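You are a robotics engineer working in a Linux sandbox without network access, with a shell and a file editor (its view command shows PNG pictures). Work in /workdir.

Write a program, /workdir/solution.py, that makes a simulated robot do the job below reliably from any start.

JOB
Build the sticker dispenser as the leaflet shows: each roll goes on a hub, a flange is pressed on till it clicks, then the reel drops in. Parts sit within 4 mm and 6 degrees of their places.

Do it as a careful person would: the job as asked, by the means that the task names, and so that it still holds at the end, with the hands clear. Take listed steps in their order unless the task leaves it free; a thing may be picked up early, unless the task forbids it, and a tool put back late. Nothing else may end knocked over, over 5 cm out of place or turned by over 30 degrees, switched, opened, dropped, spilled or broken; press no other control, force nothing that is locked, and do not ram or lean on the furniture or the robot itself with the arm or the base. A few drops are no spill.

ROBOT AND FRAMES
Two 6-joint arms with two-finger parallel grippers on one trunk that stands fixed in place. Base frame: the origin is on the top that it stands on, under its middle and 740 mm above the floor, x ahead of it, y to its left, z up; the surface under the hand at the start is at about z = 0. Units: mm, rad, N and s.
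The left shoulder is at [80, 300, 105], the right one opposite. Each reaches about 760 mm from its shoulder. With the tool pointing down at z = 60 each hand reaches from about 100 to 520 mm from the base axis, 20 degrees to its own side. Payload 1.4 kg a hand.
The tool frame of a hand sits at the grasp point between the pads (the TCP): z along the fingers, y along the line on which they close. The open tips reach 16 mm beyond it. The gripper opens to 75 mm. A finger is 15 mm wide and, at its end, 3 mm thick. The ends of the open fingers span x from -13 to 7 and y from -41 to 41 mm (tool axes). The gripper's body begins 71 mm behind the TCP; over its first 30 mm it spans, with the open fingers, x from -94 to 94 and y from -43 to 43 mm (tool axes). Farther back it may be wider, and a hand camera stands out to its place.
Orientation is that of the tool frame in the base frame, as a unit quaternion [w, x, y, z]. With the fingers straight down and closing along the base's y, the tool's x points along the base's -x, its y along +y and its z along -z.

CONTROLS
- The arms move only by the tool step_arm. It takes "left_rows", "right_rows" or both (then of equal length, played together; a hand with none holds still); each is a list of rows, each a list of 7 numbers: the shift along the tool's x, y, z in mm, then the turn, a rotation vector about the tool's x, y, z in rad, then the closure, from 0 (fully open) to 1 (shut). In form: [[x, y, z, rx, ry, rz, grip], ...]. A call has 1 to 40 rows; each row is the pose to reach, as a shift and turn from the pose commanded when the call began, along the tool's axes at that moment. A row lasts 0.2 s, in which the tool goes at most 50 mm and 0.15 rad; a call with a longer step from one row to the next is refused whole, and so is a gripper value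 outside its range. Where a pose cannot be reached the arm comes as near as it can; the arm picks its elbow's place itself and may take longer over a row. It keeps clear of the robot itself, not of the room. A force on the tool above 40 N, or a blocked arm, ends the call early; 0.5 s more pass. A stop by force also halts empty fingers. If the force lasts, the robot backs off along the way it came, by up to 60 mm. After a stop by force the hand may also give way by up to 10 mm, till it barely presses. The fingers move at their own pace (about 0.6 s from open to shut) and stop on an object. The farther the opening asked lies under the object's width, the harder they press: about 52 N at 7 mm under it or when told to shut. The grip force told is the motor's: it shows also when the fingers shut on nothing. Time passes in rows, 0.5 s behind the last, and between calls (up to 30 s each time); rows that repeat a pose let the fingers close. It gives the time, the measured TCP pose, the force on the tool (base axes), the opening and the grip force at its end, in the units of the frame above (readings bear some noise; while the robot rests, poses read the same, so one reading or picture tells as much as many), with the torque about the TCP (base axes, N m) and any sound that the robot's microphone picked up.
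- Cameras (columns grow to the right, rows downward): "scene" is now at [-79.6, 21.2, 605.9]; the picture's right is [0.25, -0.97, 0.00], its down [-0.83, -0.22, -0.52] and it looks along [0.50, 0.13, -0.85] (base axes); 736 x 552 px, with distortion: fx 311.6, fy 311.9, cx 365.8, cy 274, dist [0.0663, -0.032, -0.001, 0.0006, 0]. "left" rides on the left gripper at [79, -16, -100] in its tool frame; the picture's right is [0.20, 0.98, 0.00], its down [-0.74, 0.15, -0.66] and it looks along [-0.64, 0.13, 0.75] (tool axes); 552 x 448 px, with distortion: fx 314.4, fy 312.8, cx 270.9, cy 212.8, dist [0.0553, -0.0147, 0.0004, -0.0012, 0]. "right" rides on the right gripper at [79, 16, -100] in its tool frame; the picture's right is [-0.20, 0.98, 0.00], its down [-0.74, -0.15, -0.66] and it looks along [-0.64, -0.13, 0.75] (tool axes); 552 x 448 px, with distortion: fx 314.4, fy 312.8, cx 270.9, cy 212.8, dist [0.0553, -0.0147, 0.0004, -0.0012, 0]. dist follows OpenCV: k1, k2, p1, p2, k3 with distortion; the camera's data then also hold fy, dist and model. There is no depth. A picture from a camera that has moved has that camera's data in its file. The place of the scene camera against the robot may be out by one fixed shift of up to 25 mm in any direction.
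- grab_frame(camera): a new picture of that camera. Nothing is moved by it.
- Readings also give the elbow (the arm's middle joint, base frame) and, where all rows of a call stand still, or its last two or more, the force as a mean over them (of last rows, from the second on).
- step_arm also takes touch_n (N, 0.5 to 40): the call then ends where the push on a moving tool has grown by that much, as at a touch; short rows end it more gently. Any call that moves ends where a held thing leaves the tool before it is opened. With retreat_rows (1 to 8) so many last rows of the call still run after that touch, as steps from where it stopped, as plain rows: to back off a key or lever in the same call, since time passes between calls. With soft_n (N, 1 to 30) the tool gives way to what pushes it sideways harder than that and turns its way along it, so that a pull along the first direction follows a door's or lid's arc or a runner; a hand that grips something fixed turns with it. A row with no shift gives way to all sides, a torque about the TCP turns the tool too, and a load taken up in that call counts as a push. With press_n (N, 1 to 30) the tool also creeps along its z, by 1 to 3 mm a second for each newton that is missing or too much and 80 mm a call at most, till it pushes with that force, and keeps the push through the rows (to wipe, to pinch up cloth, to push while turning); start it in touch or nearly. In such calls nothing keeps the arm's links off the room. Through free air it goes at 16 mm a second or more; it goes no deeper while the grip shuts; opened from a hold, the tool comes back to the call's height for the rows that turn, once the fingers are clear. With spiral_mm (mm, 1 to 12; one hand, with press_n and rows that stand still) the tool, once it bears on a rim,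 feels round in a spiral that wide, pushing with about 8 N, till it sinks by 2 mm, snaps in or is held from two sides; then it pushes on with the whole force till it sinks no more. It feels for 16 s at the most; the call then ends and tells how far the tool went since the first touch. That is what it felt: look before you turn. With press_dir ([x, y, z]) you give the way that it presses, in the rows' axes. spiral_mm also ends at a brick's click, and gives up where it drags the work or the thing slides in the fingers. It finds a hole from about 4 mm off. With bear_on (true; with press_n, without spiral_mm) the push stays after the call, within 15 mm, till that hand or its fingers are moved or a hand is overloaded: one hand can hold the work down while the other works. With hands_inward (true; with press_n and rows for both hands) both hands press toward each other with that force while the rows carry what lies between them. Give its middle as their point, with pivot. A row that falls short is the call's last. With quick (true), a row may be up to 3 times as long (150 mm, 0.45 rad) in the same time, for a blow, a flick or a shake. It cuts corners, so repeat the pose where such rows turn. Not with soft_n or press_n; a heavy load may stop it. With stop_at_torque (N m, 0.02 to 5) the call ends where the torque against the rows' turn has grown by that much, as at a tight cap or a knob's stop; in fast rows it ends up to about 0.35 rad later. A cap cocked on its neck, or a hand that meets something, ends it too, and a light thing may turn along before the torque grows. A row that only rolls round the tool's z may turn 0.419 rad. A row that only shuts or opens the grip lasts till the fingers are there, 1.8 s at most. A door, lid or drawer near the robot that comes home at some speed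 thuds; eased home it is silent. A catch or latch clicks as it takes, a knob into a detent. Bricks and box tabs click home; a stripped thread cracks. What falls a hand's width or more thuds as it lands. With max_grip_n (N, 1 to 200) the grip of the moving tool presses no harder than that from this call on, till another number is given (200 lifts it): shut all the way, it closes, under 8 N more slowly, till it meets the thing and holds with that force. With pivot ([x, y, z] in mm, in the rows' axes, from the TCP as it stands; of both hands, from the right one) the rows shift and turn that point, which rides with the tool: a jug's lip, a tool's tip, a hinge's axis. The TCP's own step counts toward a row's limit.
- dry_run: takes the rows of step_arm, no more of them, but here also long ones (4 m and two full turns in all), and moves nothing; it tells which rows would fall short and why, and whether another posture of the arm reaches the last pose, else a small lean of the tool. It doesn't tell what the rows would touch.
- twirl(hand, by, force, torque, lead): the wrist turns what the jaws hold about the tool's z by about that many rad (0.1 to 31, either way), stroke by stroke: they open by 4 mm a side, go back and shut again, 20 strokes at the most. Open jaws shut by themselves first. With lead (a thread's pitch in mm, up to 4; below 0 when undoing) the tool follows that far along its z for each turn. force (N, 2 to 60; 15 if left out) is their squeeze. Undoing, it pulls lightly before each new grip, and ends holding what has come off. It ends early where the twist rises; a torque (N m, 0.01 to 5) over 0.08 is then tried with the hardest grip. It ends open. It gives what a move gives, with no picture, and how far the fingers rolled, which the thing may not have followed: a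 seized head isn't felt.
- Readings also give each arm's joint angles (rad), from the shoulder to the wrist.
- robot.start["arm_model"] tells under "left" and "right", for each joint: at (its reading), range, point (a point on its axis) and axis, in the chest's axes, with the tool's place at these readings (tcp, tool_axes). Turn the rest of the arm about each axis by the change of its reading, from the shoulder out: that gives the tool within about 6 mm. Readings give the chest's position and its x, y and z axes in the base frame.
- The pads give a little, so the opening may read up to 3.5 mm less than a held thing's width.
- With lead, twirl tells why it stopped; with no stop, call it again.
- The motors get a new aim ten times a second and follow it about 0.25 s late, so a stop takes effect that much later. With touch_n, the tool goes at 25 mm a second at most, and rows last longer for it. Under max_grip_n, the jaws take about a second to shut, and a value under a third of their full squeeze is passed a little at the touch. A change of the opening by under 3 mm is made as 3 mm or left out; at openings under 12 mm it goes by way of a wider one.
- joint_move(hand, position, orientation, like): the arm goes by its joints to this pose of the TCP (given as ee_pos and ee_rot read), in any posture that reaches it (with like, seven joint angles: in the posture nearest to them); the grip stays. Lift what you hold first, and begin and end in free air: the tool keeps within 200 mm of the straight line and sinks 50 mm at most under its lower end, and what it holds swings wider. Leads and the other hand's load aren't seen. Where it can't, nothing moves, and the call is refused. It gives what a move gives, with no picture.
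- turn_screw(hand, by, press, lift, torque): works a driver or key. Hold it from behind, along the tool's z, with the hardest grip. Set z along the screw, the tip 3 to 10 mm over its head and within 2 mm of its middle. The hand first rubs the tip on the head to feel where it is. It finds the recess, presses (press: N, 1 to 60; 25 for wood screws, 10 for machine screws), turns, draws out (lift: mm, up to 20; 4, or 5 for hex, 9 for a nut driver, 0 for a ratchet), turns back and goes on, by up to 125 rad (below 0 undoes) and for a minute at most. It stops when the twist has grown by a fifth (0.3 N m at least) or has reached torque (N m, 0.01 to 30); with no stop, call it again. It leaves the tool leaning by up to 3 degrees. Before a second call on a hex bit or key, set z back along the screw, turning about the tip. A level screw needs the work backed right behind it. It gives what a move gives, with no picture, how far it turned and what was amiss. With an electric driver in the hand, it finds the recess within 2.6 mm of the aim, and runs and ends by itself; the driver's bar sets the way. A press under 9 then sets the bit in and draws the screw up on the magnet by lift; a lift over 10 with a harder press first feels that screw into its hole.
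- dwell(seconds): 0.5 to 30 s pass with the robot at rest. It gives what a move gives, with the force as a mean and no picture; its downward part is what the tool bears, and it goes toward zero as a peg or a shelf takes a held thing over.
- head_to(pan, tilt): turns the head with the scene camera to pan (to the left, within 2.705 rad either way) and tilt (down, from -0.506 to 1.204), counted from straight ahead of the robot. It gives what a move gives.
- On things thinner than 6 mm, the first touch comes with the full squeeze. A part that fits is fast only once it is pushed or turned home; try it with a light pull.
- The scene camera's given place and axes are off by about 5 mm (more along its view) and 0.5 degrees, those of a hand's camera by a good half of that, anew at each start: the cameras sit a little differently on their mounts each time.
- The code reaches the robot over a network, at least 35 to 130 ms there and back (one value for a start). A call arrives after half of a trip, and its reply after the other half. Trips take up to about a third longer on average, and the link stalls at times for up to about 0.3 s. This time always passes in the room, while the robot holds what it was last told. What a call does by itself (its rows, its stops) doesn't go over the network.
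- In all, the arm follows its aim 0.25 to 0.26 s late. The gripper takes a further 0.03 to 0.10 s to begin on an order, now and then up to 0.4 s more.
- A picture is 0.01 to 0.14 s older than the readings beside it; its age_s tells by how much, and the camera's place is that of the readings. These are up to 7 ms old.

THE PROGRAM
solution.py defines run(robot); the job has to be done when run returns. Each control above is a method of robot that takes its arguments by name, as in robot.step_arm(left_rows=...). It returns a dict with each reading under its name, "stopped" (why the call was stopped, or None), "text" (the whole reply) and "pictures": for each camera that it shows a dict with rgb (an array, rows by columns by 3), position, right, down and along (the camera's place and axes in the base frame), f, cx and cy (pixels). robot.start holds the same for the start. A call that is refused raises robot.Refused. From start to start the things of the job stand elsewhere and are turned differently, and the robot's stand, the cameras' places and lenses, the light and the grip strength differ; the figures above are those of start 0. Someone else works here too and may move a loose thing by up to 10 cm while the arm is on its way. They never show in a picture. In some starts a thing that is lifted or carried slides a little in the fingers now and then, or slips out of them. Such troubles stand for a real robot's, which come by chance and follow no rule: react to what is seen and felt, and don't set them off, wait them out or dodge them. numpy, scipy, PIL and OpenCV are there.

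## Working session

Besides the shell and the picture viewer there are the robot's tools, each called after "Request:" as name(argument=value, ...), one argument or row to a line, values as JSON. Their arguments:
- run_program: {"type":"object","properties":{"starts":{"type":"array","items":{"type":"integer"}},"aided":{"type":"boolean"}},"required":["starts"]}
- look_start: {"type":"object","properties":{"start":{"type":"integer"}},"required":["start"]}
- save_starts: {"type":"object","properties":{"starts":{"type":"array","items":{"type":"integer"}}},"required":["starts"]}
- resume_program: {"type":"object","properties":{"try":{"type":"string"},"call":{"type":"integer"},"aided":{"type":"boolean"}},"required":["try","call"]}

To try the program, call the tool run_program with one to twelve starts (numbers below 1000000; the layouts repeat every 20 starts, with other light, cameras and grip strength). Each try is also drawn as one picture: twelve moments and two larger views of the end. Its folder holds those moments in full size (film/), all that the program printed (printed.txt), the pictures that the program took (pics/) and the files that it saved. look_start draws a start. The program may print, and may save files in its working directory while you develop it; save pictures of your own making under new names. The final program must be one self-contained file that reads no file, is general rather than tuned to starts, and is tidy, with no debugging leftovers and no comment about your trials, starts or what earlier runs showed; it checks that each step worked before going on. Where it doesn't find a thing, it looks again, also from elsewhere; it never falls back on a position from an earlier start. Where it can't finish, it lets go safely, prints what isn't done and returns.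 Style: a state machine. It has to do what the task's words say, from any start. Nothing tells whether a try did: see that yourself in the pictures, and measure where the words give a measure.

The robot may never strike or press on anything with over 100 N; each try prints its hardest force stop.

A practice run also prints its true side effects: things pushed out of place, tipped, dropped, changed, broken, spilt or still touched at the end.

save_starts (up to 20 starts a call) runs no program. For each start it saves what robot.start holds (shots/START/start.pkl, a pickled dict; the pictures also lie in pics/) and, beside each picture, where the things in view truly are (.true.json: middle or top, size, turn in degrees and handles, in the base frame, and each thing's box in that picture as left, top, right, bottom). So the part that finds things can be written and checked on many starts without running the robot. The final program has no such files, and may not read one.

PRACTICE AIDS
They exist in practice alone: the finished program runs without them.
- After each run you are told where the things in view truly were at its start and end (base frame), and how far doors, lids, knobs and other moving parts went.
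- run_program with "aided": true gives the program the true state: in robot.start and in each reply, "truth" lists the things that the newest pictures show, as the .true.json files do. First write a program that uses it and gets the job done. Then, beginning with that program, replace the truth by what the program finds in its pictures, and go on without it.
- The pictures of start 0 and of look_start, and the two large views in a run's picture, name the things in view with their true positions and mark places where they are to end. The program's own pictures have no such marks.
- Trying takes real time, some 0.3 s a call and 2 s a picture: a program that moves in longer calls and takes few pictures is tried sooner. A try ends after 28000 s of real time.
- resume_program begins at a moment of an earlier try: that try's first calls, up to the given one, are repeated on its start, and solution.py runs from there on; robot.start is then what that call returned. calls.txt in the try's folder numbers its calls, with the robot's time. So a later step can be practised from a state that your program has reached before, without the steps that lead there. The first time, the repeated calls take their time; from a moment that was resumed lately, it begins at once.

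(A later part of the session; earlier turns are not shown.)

```bash
cd /workdir; ls; wc -l src/*; cat src/50_planner.py
```

```text
dev
pics
runs
shots
solution.py
src
start0
truth.txt
    12 src/00_head.py
   256 src/10_geometry.py
    65 src/20_parts.py
    58 src/25_gripper.py
   344 src/30_vision.py
    76 src/35_kinematics.py
   300 src/40_room.py
   202 src/45_arm.py
   280 src/50_planner.py
    88 src/55_seats.py
   139 src/60_eyes.py
   242 src/70_hands.py
   102 src/75_plans.py
   286 src/80_job.py
  2450 total
# ---------------------------------------------------------------- grasps

class Grasp:
    """A part's pose in the tool frame: one of its points between the pads, its top leaning towards the camera."""

    def __init__(self, point, lean, width, spin=0, depth=7.0, cost=0.0):
        R = turn(-EY * lean * DEG) @ DOWN @ turn(EZ * spin * DEG)
        self.T, self.lean, self.width, self.cost = pose(EZ * depth - R @ point, R), lean, width, cost

    def as_held(self, T):
        grasp = copy(self)
        grasp.T = T
        return grasp


def roll_grasps():
    return [Grasp((0, 0, 21), lean, 54) for lean in range(-84, 85, 12)]


def flange_grasp(lean, aside, cost=0.0):
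    """The boss between the fingertips, whose lowest corner is just above the disc and so far aside of the axis."""
    x, z = np.copysign(1, lean) * (aside - 5.5 * np.cos(lean * DEG)), 3.2 + 5.5 * abs(np.sin(lean * DEG))
    return Grasp((x, 0, z), lean, 20, depth=TIP, cost=cost + abs(lean + 6) / 25)


GRASPS = {
    'yellow': roll_grasps(), 'red': roll_grasps(),
    'hub': [Grasp((0, 0, 52), lean, 24) for lean in range(-120, 73, 12)] + [Grasp((0, 0, 57), 84, 24, depth=9)]
    + [Grasp((0, 0, 2), lean, 10, depth=10, cost=2) for lean in (90, 102, 114)],
    'spool': [Grasp((0, 0, 78), lean, 10, depth=9) for lean in range(-96, 49, 12)],
    'reel': [Grasp((0, 0, 36.5), lean, 54, cost=(54 - lean) / 4) for lean in (42, 46, 50, 54)]
    + [Grasp((0, 0, 43), lean, 54, cost=2 * (lean > 90)) for lean in (-110, -90, 66, 78, 90, 102, 114)],
    'flange': [flange_grasp(lean, 5.6) for lean in (-18, -12, -6, 0, 8)]
    + [flange_grasp(lean, aside, cost=2) for lean, aside in ((-42, 0.5), (-30, 2), (20, 1), (30, 0))],
    'bar': [Grasp((0, 0, at), lean, 11, depth=depth, cost=at / 40 + depth / 4)
            for at, depth in product((30, 47), (5, 9.5, 11.5)) for lean in (60, 75, 90, 105, 120)],
    'cheek': [Grasp((0, 2, 57), lean, 10, spin) for lean in range(-48, 49, 12) for spin in (90, -90)]
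    + [Grasp((0, 34.3, 64), lean, 21, spin, depth=13, cost=2) for lean in (-50, -42, 42, 50) for spin in (0, 180)],
}


def grasps_for(part):
    return GRASPS[(part.kind, 'spool', 'reel')[len(part.riders)]]


@lru_cache(maxsize=None)
def symmetries(kind):
    """The poses in which a part looks as it does in its own frame."""
    if kind == 'cheek':
        return np.eye(4)[None]
    spins = [yawed((0, 0, 0), a) for a in np.arange(24) * 15 * DEG]
    flip = pose(2 * SHAPES[kind].middle, turn(EX * np.pi))
    return np.array(spins + [T @ flip for T in spins if kind in ('yellow', 'red', 'bar')])


# ---------------------------------------------------------------- planning

def surface(bodies):
    """Points all over some bodies."""
    return np.vstack([carry(body.T, body.shape.edges(eye)[0][k::9])
                      for body in members(bodies) for k, eye in ((0, 999 * EX), (4, 999 * EY))])


def spread_over(poses, points):
    return (points @ poses[:, :3, :3].transpose(0, 2, 1) + poses[:, None, :3, 3]).reshape(-1, 3)


def clearance(obstacles, poses, points, radii, far=20.0):
    """How near some balls on the tool come to the obstacles or the table, at each of the tool's poses."""
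    points, radii = spread_over(poses, points), np.tile(radii, len(poses))
    room = np.minimum(distance(obstacles, points, far + radii), points[:, 2]) - radii
    return room.reshape(len(poses), -1).min(1)


def awkwardness(q):
    """The cost of working at these joint angles; endless where they leave no room to correct."""
    room, cramped = slack(q), 30 - elbow_room(q)
    cost = 12 * np.maximum(0.25 - room, 0) + 0.15 * q[..., 5] ** 2 + 0.3 * (q[..., 4] - np.pi / 2) ** 2
    cost += 2.5 * np.maximum(1.2 - q[..., 2], 0)
    return np.where((room > 0.05) & (cramped < 22), cost + 0.2 * np.maximum(cramped, 0), np.inf)


class Stance:
    """A tool pose T at which a part is taken or left. The empty hand comes and goes along its fingers."""

    BACK = 36.0

    def __init__(self, T, cost, opening):
        self.T, self.cost, self.opening = T, cost, opening

    @property
    def hover(self):
        return self.T @ pose((0, 0, -self.BACK))


class Station:
    """A pose of a part, from or to which it goes straight up or down by rise, among some obstacles."""

    def __init__(self, room, part, T, rise, obstacles, taking, blocked=False):
        self.room, self.part, self.rise, self.taking, self.blocked = room, part.twin(T), rise, taking, blocked
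        self.obstacles = [body for body in obstacles + room.posts
                          if np.linalg.norm(body.centre - self.part.centre) < body.shape.radius + 380]
        self.known = {}

    def options(self, arm, grasp):
        """The tool's poses for a grasp, the cheapest for the arm first, and the best stance if known."""
        if (arm, grasp) not in self.known:
            poses = self.part.T @ symmetries(self.part.kind) @ inverse(grasp.T)
            ways = np.array([poses, poses @ pose((0, 0, -Stance.BACK)), pose((0, 0, self.rise)) @ poses])
            cost = awkwardness(arm.joints(ways)).max(0) + 1.2 * (1 + poses[:, 2, 2])
            cost += (1.5 if self.taking else 4) * np.maximum(poses[:, 2, :3] @ arm.mount[:3, 2] + 0.5, 0)
            points, radii = hand_cloud(arm.name, grasp.width)
            cost[((poses[:, 2, :3] @ points.T + poses[:, 2, 3:] - radii).min(1) < 1) | self.blocked] = np.inf
            order = np.argsort(cost)
            self.known[arm, grasp] = [poses[order], cost[order], None]
        return self.known[arm, grasp]

    def bound(self, arm, grasp):
        _, costs, best = self.options(arm, grasp)
        return best.cost if best else costs[0]

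    def stance(self, arm, grasp):
        entry = self.options(arm, grasp)
        if entry[2] is None:
            best = Stance(None, np.inf, 0)
            for T, cost in zip(*entry[:2]):
                if cost >= best.cost - 0.1:
                    break
                for spare, extra in ((20, 0), (11, 1)) if self.taking else ((9, 0),):
                    opening = min(grasp.width + spare, OPEN)
                    total = cost + extra
                    total += self.crowding(arm, T, grasp.width, opening) if total < best.cost else np.inf
                    best = Stance(T, total, opening) if total < best.cost else best
            entry[2] = best
        return entry[2]

    def is_open(self, arms):
        """Whether any hand can work here at all."""
        return any(self.stance(*pair).cost < np.inf for pair in product(arms, grasps_for(self.part)))

    def crowding(self, arm, T, width, opening):
        """The cost of how near the hand comes to other things on its ways in and out."""
        empty = np.array([T @ pose((0, 0, -back)) for back in (0, 10, 22, Stance.BACK)])
        laden = np.array([shifted(T, EZ * up) for up in np.linspace(0, self.rise, 4)])
        opened, closed = hand_cloud(arm.name, opening), hand_cloud(arm.name, width)
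        room = clearance(self.obstacles, empty, *opened).min()
        if room > 1:
            room = min(room, clearance(self.obstacles, laden, *closed).min())
        if room <= 1 or clearance(self.part.group, empty, *opened, far=3).min() < -0.5:
            return np.inf
        cloth = (self.room.over_clutter(carry(T, opened[0])) - opened[1]).min()
        return 8 / room + 0.05 * max(-cloth, 0)


class Leg:
    """One arm takes a part with one grasp and leaves it elsewhere."""

    def __init__(self, arm, grasp, take, leave):
        self.arm, self.grasp, self.take = arm, grasp, take
        self.cost = 3 + grasp.cost + arm.mishaps[grasp] + take.cost + leave.cost


def best_leg(arms, grasps, start, end, limit=np.inf):
    """The cheapest leg between two stations, or None if there is none under the limit."""
    def bound(pair):
        first, second = (start, end) if len(start.known) > len(end.known) else (end, start)
        cost = 3 + pair[1].cost + first.bound(*pair)
        return cost + second.bound(*pair) if cost < limit else np.inf
    best = None
    for pair in sorted(product(arms, grasps), key=bound):
        if bound(pair) < limit - 0.3 and end.stance(*pair) and bound(pair) < limit - 0.3:
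            leg = Leg(*pair, start.stance(*pair), end.stance(*pair))
            if leg.cost < limit:
                best, limit = leg, leg.cost
    return best


def way_clearance(room, arm, path, obstacles):
    """For each set of joint angles, how near the arm and its load come to anything."""
    points, radii = hand_cloud(arm.name, round(arm.gap))
    if arm.load:
        load = surface([arm.load])
        points, radii = np.vstack([points, load]), np.r_[radii, np.zeros(len(load))]
    poses = np.array([arm.pose_at(q) for q in path])
    links = np.array([skeleton(arm.side, q)[0][2:] for q in path]).reshape(-1, 3)
    cloth = (room.over_clutter(spread_over(poses, points)).reshape(len(path), -1) - radii).min(1)
    return np.min([clearance(obstacles, poses, points, radii, far=30), np.maximum(cloth + 20, 12),
                   distance(obstacles, links, 80).reshape(len(path), -1).min(1) - 45], axis=0)


def route(room, arm, start, goal, obstacles):
    """Joint angles that lead from start to goal with room to spare, or None.

    The arm rises by its shoulder, swings over and comes down again; it may fold up on the way.
    """
    ends = way_clearance(room, arm, [start, goal], obstacles)
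    tips = np.array([arm.pose_at(q)[:3, 3] for q in (start, goal)])
    checked = {}

    def spare(a, b):
        key = a.tobytes() + b.tobytes()
        if key not in checked:
            path = np.linspace(a, b, 3 + int(span(arm.side, a, b) / 14))
            away = np.linalg.norm(np.array([arm.pose_at(q)[:3, 3] for q in path])[:, None] - tips, axis=2)
            wanted = np.minimum(25, (ends - 2 + 0.25 * away).min(1))
            barred = slack(path[1:]).min() < -0.03 or elbow_room(path[1:]).min() < -5
            checked[key] = (way_clearance(room, arm, path, obstacles) - wanted).min() - 99 * barred
        return checked[key]

    rises = sorted(product((0, 0.12, 0.25, 0.42, 0.65), repeat=2), key=sum)
    best = (-9, None)
    for folded, (a, b) in product((False, True), rises):
        corners = [start, start - SHOULDER * a, goal - SHOULDER * b, goal]
        if folded:
            corners[2:2] = [np.r_[q[0], FOLDED[1:4], q[4:]] for q in (start, goal)]
        corners = [start] + [q for last, q in zip(corners, corners[1:]) if abs(q - last).max() > 1e-6]
        least = 0.0
        for p, q in zip(corners, corners[1:]):
            least = min(least, spare(p, q)) if least > best[0] else least
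        if least > best[0]:
            best = (least, corners[1:])
        if least == 0:
            break
    return best[1]


def hidden_share(eye, marks, bodies):
    """The share of some points that bodies hide from an eye."""
    far, rays = np.linalg.norm(marks - eye, axis=1), unit(marks - eye)
    hits = [body.shape.cast(carry(inverse(body.T), eye), rays @ body.T[:3, :3])[0] for body in bodies]
    return np.mean(np.min(hits, axis=0) < far - 4)


def viewpoint(room, arm, marks, own, used):
    """Joint angles at which the hand's camera sees some points best from well above, and their cost.

    The points are those of the own bodies. Places from which the camera has looked before are avoided.
    """
    point, obstacles = marks.mean(0), members(room.bodies) + room.posts
    heading = np.arctan2(*(point - foot_of(arm.side))[1::-1])
    poses, costs = [], []
    for away, tilt, off, roll in product((215, 260, 330), range(-15, 50, 15), (20, 32), (0, -35, 35, -70, 70)):
        R = tilted(point, heading, tilt * DEG)[:3, :3] @ turn(EZ * roll * DEG)
        ray = R @ [-np.sin(off * DEG), 0.15 * arm.side * np.sin(off * DEG), np.cos(off * DEG)]
        T = pose(point - away * ray - R @ arm.mount[:3, 3], R)
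        seen = carry(inverse(T @ arm.mount), marks)
        cut = (abs(seen[:, :2]) > seen[:, 2:] * (0.78, 0.62)).any(1).mean()
        stale = sum(np.linalg.norm(point - away * ray - eye) < 70 for eye in used)
        poses.append(T)
        costs.append(away / 60 + 3 * abs(ray[2] + 0.8) + 5 * cut + 2 * stale + 99 * (T[2, 3] < 135))
    angles = arm.joints(np.array(poses))
    costs, best = np.array(costs) + awkwardness(angles), (None, 50)
    for k in np.argsort(costs)[:50]:
        if costs[k] < best[1]:
            hand = [body.twin(poses[k] @ body.T) for body in [gripper_body(arm.name, arm.gap if arm.load else OPEN), arm.load] if body]
            screens = [body for body in obstacles if body not in members(own)] + members(hand)
            cost = costs[k] + 5 * hidden_share((poses[k] @ arm.mount)[:3, 3], marks, screens)
            if cost < best[1] and way_clearance(room, arm, [angles[k]], obstacles)[0] > 22:
                best = (angles[k], cost)
    return best


def free_spots(room, part, count=8):
    """Level places on the board or in front of it, well apart, with room for a part."""
    points = carry(room.board.T, list(product((-200, -85, -50, -15, 20, 55, 85), range(-285, 286, 15), [0])))
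    points[:, 2] = room.floor(points)
    others = [body for body in members(room.placed) if body not in part.group]
    holders = carry(room.board.T, [(*xy, 0) for xy in BLOCKS + STANDS + [(BAR_REST[0], y) for y in (-70, 70)]])
    free = np.min([distance(others, points + EZ * 8, 110), distance(room.posts, points, 170) - 60,
                   np.linalg.norm(points[:, None] - holders, axis=2).min(1) - 24], axis=0)
    free[(room.over_clutter(points) < 0) | (points[:, 0] < 130)] = 0
    spots = []
    while len(spots) < count and free.max() > 0.6 * part.shape.radius + 16:
        spots.append(points[free.argmax()])
        free[np.linalg.norm(points - spots[-1], axis=1) < 75] = 0
    return spots


FOLDED = joint_angles(1, tilted((340, 300, 235), 0, 28 * DEG))
PARKED = np.r_[-1.35, FOLDED[1:]]
```

```bash
cd /workdir; cat src/75_plans.py; cat src/55_seats.py
```

```text
# ---------------------------------------------------------------- choosing what to do

class Plan:
    """A leg that takes a part to a seat. Its cost includes that of the way on from there."""

    def __init__(self, leg, part, seat, onward=0.0):
        self.leg, self.arm, self.part, self.seat = leg, leg.arm, part, seat
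        self.cost, self.troubles = leg.cost + seat.cost + onward, 0


class Planner:
    """Finds the next leg on the way of some part to some seat."""

    DETOUR = 20.0

    def __init__(self, room, hands, arms):
        self.room, self.hands, self.arms = room, hands, arms

    def next_leg(self, parts, seats):
        return (self.direct(parts, seats) or self.relayed(parts, seats)
                or self.relayed(parts, seats, twice=True) or self.clearing(parts, seats))

    def direct(self, parts, seats):
        """The cheapest plan that brings one of the parts to one of the seats, or None."""
        best = None
        for part in parts:
            source = self.hands.source(part)
            for seat in seats:
                limit = best.cost - seat.cost if best else np.inf
                leg = best_leg(self.arms, grasps_for(part), source, self.hands.target(part, seat), limit)
                best = Plan(leg, part, seat) if leg else best
        return best

    def relayed(self, parts, seats, twice=False):
        """The first of the legs that lead to one of the seats by way of a rest, or of two rests; or None."""
        best = None
        for part in parts:
            def leg(start, end, spent=0.0):
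                return best_leg(self.arms, grasps_for(part), start, end, best.cost - spent if best else np.inf)

            source, targets = self.hands.source(part), [self.hands.target(part, seat) for seat in seats]
            targets = [target for target in targets if target.is_open(self.arms)]
            stops = rests(self.room, part) if targets and source.is_open(self.arms) else []
            middle = (part.centre + seats[0].T[:3, 3]) / 2
            stops.sort(key=lambda stop: np.linalg.norm(stop.T[:3, 3] - middle))
            if twice:
                targets = [self.hands.target(part, stop) for stop in stops
                           if any(leg(self.hands.source(part, stop.T), target) for target in targets)]
            for k, stop in enumerate(stops):
                if best and k >= 32:
                    break
                first = leg(source, self.hands.target(part, stop), 4)
                onward = first and self.hands.source(part, stop.T)
                for target in targets if first else ():
                    second = leg(onward, target, first.cost + stop.cost)
                    best = Plan(first, part, stop, second.cost) if second else best
        return best

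    def clearing(self, parts, seats):
        """A plan that takes a loose part out of the way, or None."""
        spots = np.array([part.centre for part in parts] + [seat.T[:3, 3] for seat in seats])

        def away(point):
            return np.linalg.norm((spots - point)[:, :2], axis=1).min()

        holders = [seat.holder for seat in seats]
        loose = [body for body in self.room.placed if body.kind != 'base' and body not in holders and away(body.centre) < 190]
        for body in sorted(loose, key=lambda body: away(body.centre)):
            self.room.placed.remove(body)
            others = [part for part in parts if part is not body]
            helps = self.direct(others, seats) or self.relayed(others, seats)
            self.room.placed.append(body)
            stops = [stop for stop in rests(self.room, body) if away(stop.T[:3, 3]) > 130] if helps else []
            plan = self.direct([body], stops[:24])
            if plan:
                return plan
        return None

    def workplace(self, base, colour):
        """The bare hub and the block with which a reel is made most easily."""
        def cost(parts, seat):
            plan = self.direct(parts, [seat])
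            return plan.cost if plan else self.DETOUR

        def setting_up(hub, block):
            plan = self.direct([hub], [block]) or self.relayed([hub], [block])
            return plan.cost if plan else 2 * self.DETOUR

        options, hubs = [], self.room.parts('hub')
        for block in block_seats(self.room.board):
            there = [hub for hub in hubs if block.holds(hub)]
            for hub in [hub for hub in there or hubs if not hub.riders]:
                total, T = 0 if there else setting_up(hub, block), hub.T
                hub.move(block.T)
                total += cost(self.room.parts(colour), roll_seat(hub)) + cost(self.room.parts('flange'), flange_seat(hub))
                hub.riders = [Body(colour, roll_seat(hub).T), Body('flange', flange_seat(hub).T)]
                total += cost([hub], reel_seat(base, colour))
                hub.riders = []
                hub.move(T)
                options.append((total, hub, block))
        note('workplaces', np.array([o[0] for o in options]))  #D
        return min(options, key=lambda option: option[0], default=(0, None, None))[1:]
# ---------------------------------------------------------------- where the parts belong

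class Seat:
    """A place for a part: a pose on a holder, which it enters straight from above by depth.

    tip is the point of the part that has to meet the holder's mouth, and play how nearly.
    A seat with a catch clicks when the part is home. fall is how far above the seat it is let go.
    """

    def __init__(self, holder, relative, depth=0.0, tip=(0, 0, 0), play=2.0, catch=False, cost=0.0):
        self.holder, self.relative, self.depth, self.tip = holder, relative, depth, np.array(tip, float)
        self.play, self.catch, self.cost, self.fall = play, catch, cost, 0.0

    @property
    def T(self):
        return self.holder.T @ self.relative

    def nearest(self, part, T):
        """The seated pose of a part that is nearest to a pose of it."""
        seated = self.T @ symmetries(part.kind)
        seated = seated[np.einsum('nij,ij->n', seated[:, :3, :3], T[:3, :3]).argmax()]
        if part.kind == 'cheek':
            return seated
        return pose(seated[:3, 3], swing(T[:3, 2], seated[:3, 2]) @ T[:3, :3])

    def offset(self, part):
        """By how many mm and degrees a part is off this seat."""
        twist = twist_to(self.nearest(part, part.T), part.T, part.centre)
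        return np.linalg.norm(twist[:3]), np.linalg.norm(twist[3:]) / DEG

    def holds(self, part, mm=3.5, degrees=5.5):
        return all(np.array(self.offset(part)) < (mm, degrees))

    def let_go_higher(self, fall):
        seat = copy(self)
        seat.fall, seat.cost = fall, self.cost + 0.3 * fall
        return seat


def cheek_seats(base):
    return [Seat(base, pose((s * SLOT, 0, SLOT_FLOOR)), depth=PLATE - SLOT_FLOOR, play=0.5) for s in (-1, 1)]


def block_seats(board):
    return [Seat(board, pose((*xy, BLOCK_TOP - 10)), depth=10, play=0.5) for xy in BLOCKS]


def roll_seat(hub):
    return Seat(hub, pose((0, 0, ROLL_SEAT)), depth=HUB_LENGTH - ROLL_SEAT, play=1.2)


def flange_seat(hub):
    return Seat(hub, pose((0, 0, FLANGE_SEAT)), depth=HUB_LENGTH - FLANGE_SEAT, play=0.4, catch=True)


def reel_seat(base, colour):
    s = {'yellow': -1, 'red': 1}[colour]
    return Seat(base, pose((3 * s, 18, 64.8), turn(EY * s * np.pi / 2)), depth=24, tip=(0, 0, 44), play=0.6)


def bar_seat(base):
    return Seat(base, pose((0, -30, 39.5), turn(EY * np.pi / 2)), depth=16, play=1.0)


def seats_for(room, part):
    """The seats on other parts that are ready for a part."""
    bases, hubs = room.parts('base'), room.parts('hub')
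    if part.kind in ('yellow', 'red'):
        return [roll_seat(hub) for hub in hubs if not hub.riders]
    if part.kind == 'flange':
        return [flange_seat(hub) for hub in hubs if len(hub.riders) == 1]
    if part.kind == 'hub':
        return [reel_seat(base, part.riders[0].kind) for base in bases if len(part.riders) == 2]
    if part.kind == 'bar':
        return [bar_seat(base) for base in bases if len(base.riders) >= 2]
    return [seat for base in bases for seat in cheek_seats(base) if part.kind == 'cheek']


def rests(room, part, attitude=None):
    """Where a part can be put down for a while, the safest first: as it stays put, or else in a given attitude."""
    lying = (110.5, 92, 90)[len(part.riders)]
    tilts, headings = {'hub': ((38.2, lying), 8), 'cheek': ((0,), 8), 'bar': ((90,), 4)}.get(part.kind, ((0,), 1))
    attitudes, headings = ([turn(EY * tilt * DEG) for tilt in tilts], headings) if attitude is None else ([attitude], 8)
    seats = []
    for spot, (rank, R), k in product(free_spots(room, part), enumerate(attitudes), range(headings)):
        twin = room.resting(part, turn(EZ * k * 2 * np.pi / headings) @ R, spot)
        seats.append(Seat(room.board, inverse(room.board.T) @ twin.T, cost=2 + rank))
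    return seats
```

```bash
cd /workdir; cat src/20_parts.py src/25_gripper.py src/70_hands.py
```

```text
# ---------------------------------------------------------------- the parts

BOARD_TOP, BOARD_HALF = 9.0, np.array([140.0, 340.0])
BLOCKS, BLOCK_TOP = [(-20, -185), (-20, 185)], 12.0
STANDS = [(85, -200), (85, 200)]
BAR_REST = (-100.5, 0, 14)
PROFILE = [(-45, 0), (-45, 46), (-39.5, 46), (-36.6, 41), (-36.6, 27.5), (-23.4, 27.5), (-23.4, 41), (-13.2, 55),
           (-4, 79), (8.5, 79), (12.4, 71), (12.4, 53.6), (23.6, 53.6), (23.6, 71), (27.5, 79), (39, 79),
           (45, 73), (45, 0)]
SLOT, SLOT_FLOOR, PLATE = 87.0, 6.0, 20.0
ROLL_SEAT, FLANGE_SEAT, HUB_LENGTH = 22.0, 66.0, 88.0


def board_shape():
    shape = Shape().box((-140, 140), (-340, 340), (-BOARD_TOP, -0.5), GREEN)
    for (x, y), (u, v) in zip(BLOCKS, STANDS):
        shape.box((x - 20, x + 20), (y - 20, y + 20), (0, BLOCK_TOP), WOOD).ring(5.5, BLOCK_TOP, x, y)
        for a, b in product((-1, 1), (-25, 25)):
            shape.box((u + a * 5.8, u + a * 14.6), (v + b - 6, v + b + 6), (0, 13.2), WOOD)
    for a, y in product((-1, 1), (-70, 70)):
        shape.box((-100.1 + a * 7.2, -100.1 + a * 15.8), (y - 4.9, y + 4.9), (0, 13.8), WOOD)
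        shape.box((-100.1, -100.1 + a * 7.2), (y - 4.9, y + 4.9), (0, 8), WOOD, False)
    return shape.done()


def base_shape():
    """Along x from slot to slot, with the reels' notches towards +y."""
    shape = Shape().plate([(y, z + SLOT_FLOOR if z else PLATE) for y, z in PROFILE], 11.9, BLUE)
    shape.lines += Shape().box((-110, 110), (-60, 60), (2, PLATE), BLUE).lines
    for s in (-1, 1):
        rim = [(s * (SLOT + a * 6.55), b * 45.5, PLATE) for a, b in ((-1, -1), (1, -1), (1, 1), (-1, 1))]
        shape.lines += zip(rim, rim[1:] + rim[:1])
        shape.box((s * (SLOT + 6.5), s * 110), (-60, 60), (0, PLATE), BLUE, False)
        shape.box((-110, 110), (s * 45.5, s * 60), (0, PLATE), BLUE, False)
    shape.box((6.5 - SLOT, SLOT - 6.5), (-60, 60), (0, PLATE), BLUE, False)
    return shape.box((-110, 110), (-60, 60), (0, SLOT_FLOOR), BLUE, False).done()


def hub_shape():
    shape = Shape().drum(4.8, 0, 10, BLACK).drum(9.9, 10, 19, BLACK).drum(28.9, 19, ROLL_SEAT, BLACK)
    shape.drum(11.85, ROLL_SEAT, 63, BLACK).drum(9.5, 63, FLANGE_SEAT, BLACK, rims=False).ring(9.5, FLANGE_SEAT)
    shape.drum(4.85, FLANGE_SEAT, HUB_LENGTH - 1.6, BLACK, rims=False)
    return shape.drum(3.3, HUB_LENGTH - 3, HUB_LENGTH, BLACK, rims=False).ring(3.3, HUB_LENGTH).done()


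def leaflet_shape():
    """A sheet that leans back from its foot, which runs along y."""
    corners = [(x + t, y, z) for x, z in ((0, 4), (150, 261)) for y in (-210, 210) for t in (0, 3)]
    shape = Shape().hull(corners, WHITE)
    rim = [corners[k] for k in (0, 2, 6, 4)]
    shape.lines += zip(rim, rim[1:] + rim[:1])
    return shape.done(4.0)


def roll_shape(colour):
    return Shape().drum(27.2, 0, 42, colour, WHITE).ring(12.7, 0).ring(12.7, 42).done()


SHAPES = {
    'board': board_shape(), 'base': base_shape(), 'cheek': Shape().plate(PROFILE, 4.85, WHITE).done(),
    'hub': hub_shape(), 'yellow': roll_shape(YELLOW), 'red': roll_shape(RED),
    'flange': Shape().drum(29.1, 0, 3, WHITE).drum(10, 3, 12, WHITE).ring(5.15, 0).ring(5.15, 12).done(),
    'bar': Shape().drum(5.5, -95, 95, STEEL, rims=False).drum(8, -100, -95, STEEL).drum(8, 95, 100, STEEL).done(),
    'leaflet': leaflet_shape(),
}
# ---------------------------------------------------------------- the gripper

SIDE = {'left': 1.0, 'right': -1.0}
OPEN = 75.0
TIP = 15.5


@lru_cache(maxsize=64)
def gripper_shape(hand, gap):
    """Fingers and rail in the tool frame. The finger on the camera's side has a long bracket."""
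    shape, near = Shape(), -SIDE[hand]
    for s in (1, -1):
        def at(*points):
            return [(x, s * (y + gap / 2), z) for x, y, z in points]
        tip, nail, knuckle, root = at((5.3, 0, TIP), (5.3, 2.75, TIP), (5.5, 7.55, -11.8), (5.7, 20.7, -43.5))
        pad, heel, corner, back = at((5.4, 0, 1.7), (5.7, 2.8, -45), (-5.7, 0, TIP), (-18.15, 0, 1.7))
        rear = at((-46.5, 1.95, -29.6))[0]
        shape.lines += [(tip, nail), (nail, knuckle), (knuckle, root), (tip, pad), (pad, heel),
                        (tip, corner), (corner, back), (back, rear)]
        shape.hull([tip, nail, knuckle, pad, corner, back] + at((-5.7, 2.75, TIP), (-30, 7.5, -11.8)), BLACK)
        shape.hull([knuckle, root, pad, heel, back] + at((-30, 7.5, -11.8), (-56, 2.6, -40), (-56, 20, -43.5)), BLACK)
        shape.hull(at(*product((5.7, -66), (3, 21), [-43.5]), *product((5.7, -94), (3, 21), (-53, -61.9))), BLACK)
        if s == near:
            shape.lines.append(at((5.7, 4, -61.9), (5.7, 19, -61.9)))
            shape.hull(at(*product((-40, -88), (-36, 22), (-63.5, -71))), BLACK)
        else:
            shape.lines.append(at((5.7, -28, -63.5), (5.7, -3, -63.5)))
            shape.hull(at(*product((5.7, -40), (-36, 22), (-63.5, -71))), BLACK)
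    if gap > 60:
        shape.lines.append(((-1.9, near * 4, -70), (-1.9, near * 34, -70)))
    return shape.box((-88, -1.9), (-45, 45), (-92, -70.1), BLACK, False).done(1.0)


def gripper_body(hand, gap):
    body = Body('gripper', np.eye(4), shape=gripper_shape(hand, round(gap * 2) / 2))
    body.held = True
    return body


@lru_cache(maxsize=64)
def hand_cloud(hand, gap):
    """Points (tool frame) that stand for the hand, and how far each is to stay from things."""
    points = []
    for s, z in product((1, -1), (TIP, 12, 8, 4, 0, -4, -8, -13, -19, -26, -35, -44, -54, -62)):
        back = np.interp(z, (-54, -44, -29.6, TIP), (-91.5, -70, -46.5, -5.7))
        outer = np.interp(z, (-62, -43.5, -11.8, TIP), (21, 21, 7.5, 2.75))
        for x in np.linspace(5.5, back, 3 + int((5.5 - back) / 12)):
            for y in (np.interp(z, (-45, 1.7), (2.8, 0)), outer):
                points.append((x, s * (gap / 2 + y), z, np.interp(z, (-60, -10), (3, 0))))
    for x, y in product(np.linspace(-86, 2, 8), np.linspace(-42, 42, 7)):
        points.append((x, y, -69, 8))
    for x, y in product((-86, 2), np.linspace(-42, 42, 7)):
        points.append((x, y, -86, 9))
    side = -SIDE[hand]
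    points += [(-44, 0, -115, 38), (-44, 0, -145, 38), (-44, 0, -180, 46),
               (85, 16 * side, -108, 29), (55, 10 * side, -125, 22), (20, 5 * side, -125, 22)]
    points = np.array(points, float)
    return points[:, :3], points[:, 3]
# ---------------------------------------------------------------- taking and leaving parts

GENTLE, FIRM = 25, 200
PADS = 7 * EZ
# Where a part is aimed, in turn: mm along and across the camera's line of sight from its seat's middle.
AIMS = [(-0.4, 0), (-1.7, 0), (0.9, 0), (-0.4, 1.3), (-0.4, -1.3), (-3, 0), (2.2, 0), (-0.4, 0)]


class Hands:
    """The moves by which an arm takes a part and leaves it elsewhere."""

    def __init__(self, room, eyes, arms):
        self.room, self.eyes, self.arms = room, eyes, arms
        self.in_vain = defaultdict(list)

    def obstacles(self, *without):
        return [body for body in members(self.room.bodies) if body not in members(without)]

    def source(self, part, T=None):
        """The station at which a part is taken; it is lifted till it is free of what is around it."""
        twin, others = part.twin(T), self.obstacles(part)
        points = surface([twin])
        free = (rise for rise in (24, 32, 44, 60, 76) if distance(others, points + EZ * rise, 10).min() > 7)
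        return Station(self.room, part, twin.T, next(free, 32), others, taking=True)

    def target(self, part, seat):
        """The station at which a part is left on a seat."""
        T, rise = shifted(seat.T, EZ * seat.fall), seat.depth + 12 - seat.fall
        way = np.vstack([surface([part.twin(T)]) + EZ * up for up in np.linspace(0, rise, 4)])
        blocked = distance(self.obstacles(part, seat.holder, self.room.board), way, 3).min() < 1
        return Station(self.room, part, T, rise, self.obstacles(part), taking=False, blocked=blocked)

    def moved(self, arm, stopped):
        """Raises Trouble if the last move lost the load or was stopped."""
        if arm.load and arm.gap < arm.width - 4:
            raise Trouble('the %s has slipped in the fingers' % arm.load.kind)
        if stopped:
            raise Trouble('the %s arm was stopped: %s' % (arm.name, stopped))

    def travel(self, arm, q):
        """Moves an arm through free air, with the other one out of the way."""
        for other in self.arms:
            if other is not arm and q is not PARKED:
                self.park(other)
        corners = route(self.room, arm, arm.q, q, self.obstacles() + self.room.posts)
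        if corners is None:
            raise Trouble('there is no free way for the %s arm' % arm.name)
        note('travel', arm.name, len(corners))  #D
        self.moved(arm, corners and arm.drive(corners, 28 if arm.load else 40))
        if not arm.anchored:
            arm.anchor()
        if np.linalg.norm(arm.miss(arm.pose_at(q), PADS)[:3]) > 30:
            raise Trouble('the %s arm is held back' % arm.name)

    def park(self, arm):
        if abs(arm.q - PARKED).max() > 0.1:
            self.travel(arm, PARKED)

    def get_clear(self, arm):
        """Opens an empty hand that is among the parts and draws it back."""
        if arm.T[2, 3] < 130:
            arm.set_gap(min(max(arm.gap + 9, (1 - arm.closure) * OPEN), OPEN), max_grip_n=FIRM)
            arm.glide(arm.T @ pose((0, 0, -25)), 6)

    def back_off(self, arm):
        """Raises a laden hand that is among the parts, and looks how the load sits in it."""
        arm.width = arm.gap
        if arm.load.twin(arm.T @ arm.load.T).lowest() < 110:
            arm.glide(shifted(arm.T, EZ * 25), 5)
        self.eyes.look(arm)

    def look_at(self, marks, arms, own=(), used=()):
        """Looks at some points from above with the hand that sees them best. Returns the camera's place."""
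        views = [(*viewpoint(self.room, arm, np.atleast_2d(marks), own, used), arm) for arm in arms]
        q, _, arm = min(views, key=lambda entry: entry[1])
        if q is not None:
            arm.closure = arm.closure if arm.load else 0.0
            self.travel(arm, q)
            self.eyes.look(arm)
        return (arm.T @ arm.mount)[:3, 3]

    def inspect(self, part, arms):
        """Looks at a part, from elsewhere than the times when that did not settle where it is.

        A part that no look bears out counts as missing.
        """
        marks = carry(part.T, part.shape.points[::len(part.shape.points) // 25])
        self.in_vain[part].append(self.look_at(marks, arms, [part], self.in_vain[part]))
        if part.inspected or len(self.in_vain[part]) > 3:
            del self.in_vain[part]
            if not part.inspected and part in self.room.placed:
                self.room.lose(part)

    # -------- taking

    def approach(self, leg, part):
        """Brings the open fingers round a part. Returns False if it is not as the leg was planned for."""
        arm, planned = leg.arm, part.T
        relative = inverse(planned) @ leg.take.T
        arm.closure = 1 - leg.take.opening / OPEN
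        self.travel(arm, arm.joints(leg.take.hover))
        for back in (Stance.BACK, 22, 22):
            seen = part in self.eyes.look(arm)
            change = twist_to(planned, part.T, part.centre)
            if not seen or np.linalg.norm(change[:3]) > 5 or np.linalg.norm(change[3:]) > 8 * DEG:
                part.inspected = seen
                return False
            goal = part.T @ relative
            miss = arm.miss(goal @ pose((0, 0, -back)), EZ * TIP)
            note('take miss', back, miss[:3], miss[3:] / DEG)  #D
            if np.linalg.norm(miss[:3] @ goal[:3, :2]) < 2.5:
                break
            self.moved(arm, arm.glide(goal @ pose((0, 0, -22))))
        self.moved(arm, arm.glide(goal @ pose((0, 0, -5)), 7) or arm.glide(goal, 2))
        arm.settle(goal, PADS, within=1.3, tries=3)
        note('at grasp', arm.miss(goal, PADS)[:3])  #D
        arm.grasp = leg.grasp.as_held(inverse(relative))
        return True

    def grip(self, arm, part):
        """Shuts the fingers and hands the part over from the room's model to the arm."""
        arm.set_gap(0, max_grip_n=GENTLE if arm.grasp.width == 54 else FIRM)
        note('gap', arm.gap, arm.grasp.width, arm.reply[arm.name + '_grip_force'])  #D
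        if not -5 < arm.gap - arm.grasp.width < 3:
            part.inspected = False
            if arm.gap < 1.2:
                self.room.lose(part)
            raise Trouble('the %s was not gripped' % part.kind)
        slide = twist_to(arm.grasp.T, inverse(arm.T) @ part.T, PADS) * [1, 0, 1, 0, 1, 0]
        part.move(nudged(arm.grasp.T, slide, PADS))
        for body in part.group:
            body.held, body.level, body.snug, body.cov = True, False, False, spread(0.6, 0.7)
        part.cov = spread((1.2, 0.4, 1.2), (0.8, 3, 0.8))
        self.room.placed.remove(part)
        arm.load, arm.width, arm.heard = part, arm.gap, set()

    def lift(self, arm, rise):
        self.moved(arm, arm.glide(shifted(arm.T, EZ * rise), 6))
        return self.eyes.look(arm)

    # -------- leaving

    def goal(self, arm, seat, up):
        """The tool's pose at which the load is so far above its seat."""
        T = seat.nearest(arm.load, arm.T @ arm.load.T)
        return shifted(T, seat.holder.axis * up) @ inverse(arm.load.T)

    def height(self, arm, seat):
        """How far the load's tip is above its seat."""
        return -arm.miss(self.goal(arm, seat, 0), carry(arm.load.T, seat.tip))[:3] @ seat.holder.axis

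    def stance(self, arm, seat):
        """The stance in which the load, as it is held now, is left on a seat."""
        return self.target(arm.load, seat).stance(arm, arm.grasp.as_held(arm.load.T))

    def bring(self, arm, seat, stance):
        """Carries the load to above its seat. Returns False if things there are not as planned for."""
        over = arm.joints(shifted(stance.T, EZ * (seat.depth + 12 - seat.fall)))
        self.travel(arm, over - SHOULDER * 0.08)
        self.eyes.look(arm)
        if not self.room.is_sure_of(seat.holder):
            return False
        T = seat.nearest(arm.load, stance.T @ arm.load.T)
        change = twist_to(stance.T, shifted(T, EZ * seat.fall) @ inverse(arm.load.T), stance.T[:3, 3])
        note('bring', change[:3], change[3:] / DEG)  #D
        if np.linalg.norm(change[:3]) > 6 or np.linalg.norm(change[3:]) > 8 * DEG:
            return False
        self.moved(arm, arm.glide(shifted(T, EZ * (seat.depth + 7)) @ inverse(arm.load.T), 10))
        self.eyes.look(arm)
        return True

    def align(self, arm, seat, aside):
        """Holds the load just above the mouth of its seat, correcting by pictures till it is in line."""
        for _ in range(4):
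            tip, goal = carry(arm.load.T, seat.tip), shifted(self.goal(arm, seat, seat.depth + 3), aside)
            arm.settle(goal, tip, within=seat.play + 0.6, tries=3)
            before = arm.miss(goal, tip)  #D
            self.moved(arm, None)
            self.eyes.look(arm)
            if not self.room.is_sure_of(seat.holder):
                raise Trouble('the %s is no longer where it was' % seat.holder.kind)
            miss = arm.miss(shifted(self.goal(arm, seat, seat.depth + 3), aside), tip)
            note('align', before[:3], '->', miss[:3], miss[3:] / DEG)  #D
            if np.linalg.norm(miss * [1, 1, 0.3, 20, 20, 20]) < seat.play + 0.8:
                break

    def insert(self, arm, seat):
        """Lowers the load into its seat. Returns whether it went in.

        Where it catches on the mouth, it is lifted and aimed anew: against the drift of the last
        descent or, if that ended where it was meant to, at the next spot around the seat's middle.
        """
        sight = unit((arm.T @ arm.mount)[:3, 2] * [1, 1, 0])
        spots = [along * sight + across * np.cross(EZ, sight) for along, across in AIMS]
        inside, drift = max(seat.depth - 6, seat.fall), np.zeros(3)
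        for attempt in range(len(spots)):
            self.align(arm, seat, spots[0] - drift)
            self.moved(arm, arm.glide(shifted(self.goal(arm, seat, inside), spots[0] - drift), 1.5))
            self.eyes.look(arm)
            off = -arm.miss(shifted(self.goal(arm, seat, 0), spots[0]), carry(arm.load.T, seat.tip))[:3] * [1, 1, 0]
            note('entered', attempt, self.height(arm, seat), 'of', seat.depth, arm.force, 'spot', spots[0], 'off', off)  #D
            if self.height(arm, seat) < inside + 3 or not seat.depth:
                break
            self.moved(arm, arm.glide(self.goal(arm, seat, seat.depth + 4), 5))
            drift = np.clip(drift + 0.5 * off, -2, 2)
            if np.linalg.norm(off) < 0.9:
                spots.pop(0)
        else:
            return False
        if inside > seat.fall:
            self.moved(arm, arm.glide(self.goal(arm, seat, seat.fall - 0.5), 4))
            note('seated', self.height(arm, seat), arm.force)  #D
        return True

    def move_over_free_place(self, arm):
        """Takes a load that may hang anyhow to above the nearest free place that is in reach."""
        arm.width, here = arm.gap, arm.T[:3, 3]
        for spot in sorted(free_spots(self.room, arm.load), key=lambda spot: np.linalg.norm(spot - here)):
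            above, below = (arm.joints(pose((*spot[:2], z), arm.T[:3, :3])) for z in (max(here[2], 150), 70))
            if awkwardness(above) + awkwardness(below) < np.inf:
                self.moved(arm, arm.glide(shifted(arm.T, EZ * max(150 - here[2], 0)), 6))
                return self.travel(arm, above)

    def press(self, arm, seat):
        """Pushes the load home, harder and harder, till it clicks or, in a seat with no catch, is down."""
        point = carry(arm.load.T, seat.tip)
        for force in (9, 16, 21, 25, 28, 31, 34, 37, 40) if seat.catch else (7, 13) if seat.depth else (3,):
            goal = self.goal(arm, seat, self.height(arm, seat))
            arm.lean_against(goal, 0.5)
            stopped = arm.push(goal, point, -force * seat.holder.axis)
            miss = arm.miss(goal, point)  #D
            note('press', force, stopped, self.height(arm, seat), arm.force, miss[:3], miss[3:] / DEG)  #D
            if stopped or (arm.clicked if seat.catch else self.height(arm, seat) < 0.5):
                break
        arm.sag = np.zeros(6)
        arm.glide(self.goal(arm, seat, 0 if seat.catch else -1), 5)

    def let_go(self, arm):
        """Opens the fingers and draws them back. The load goes back into the room's model."""
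        self.room.placed.append(arm.forget_load())
        arm.set_gap(min(arm.grasp.width + 9, OPEN), max_grip_n=FIRM)
        self.moved(arm, arm.glide(arm.T @ pose((0, 0, -Stance.BACK)), 7))
```

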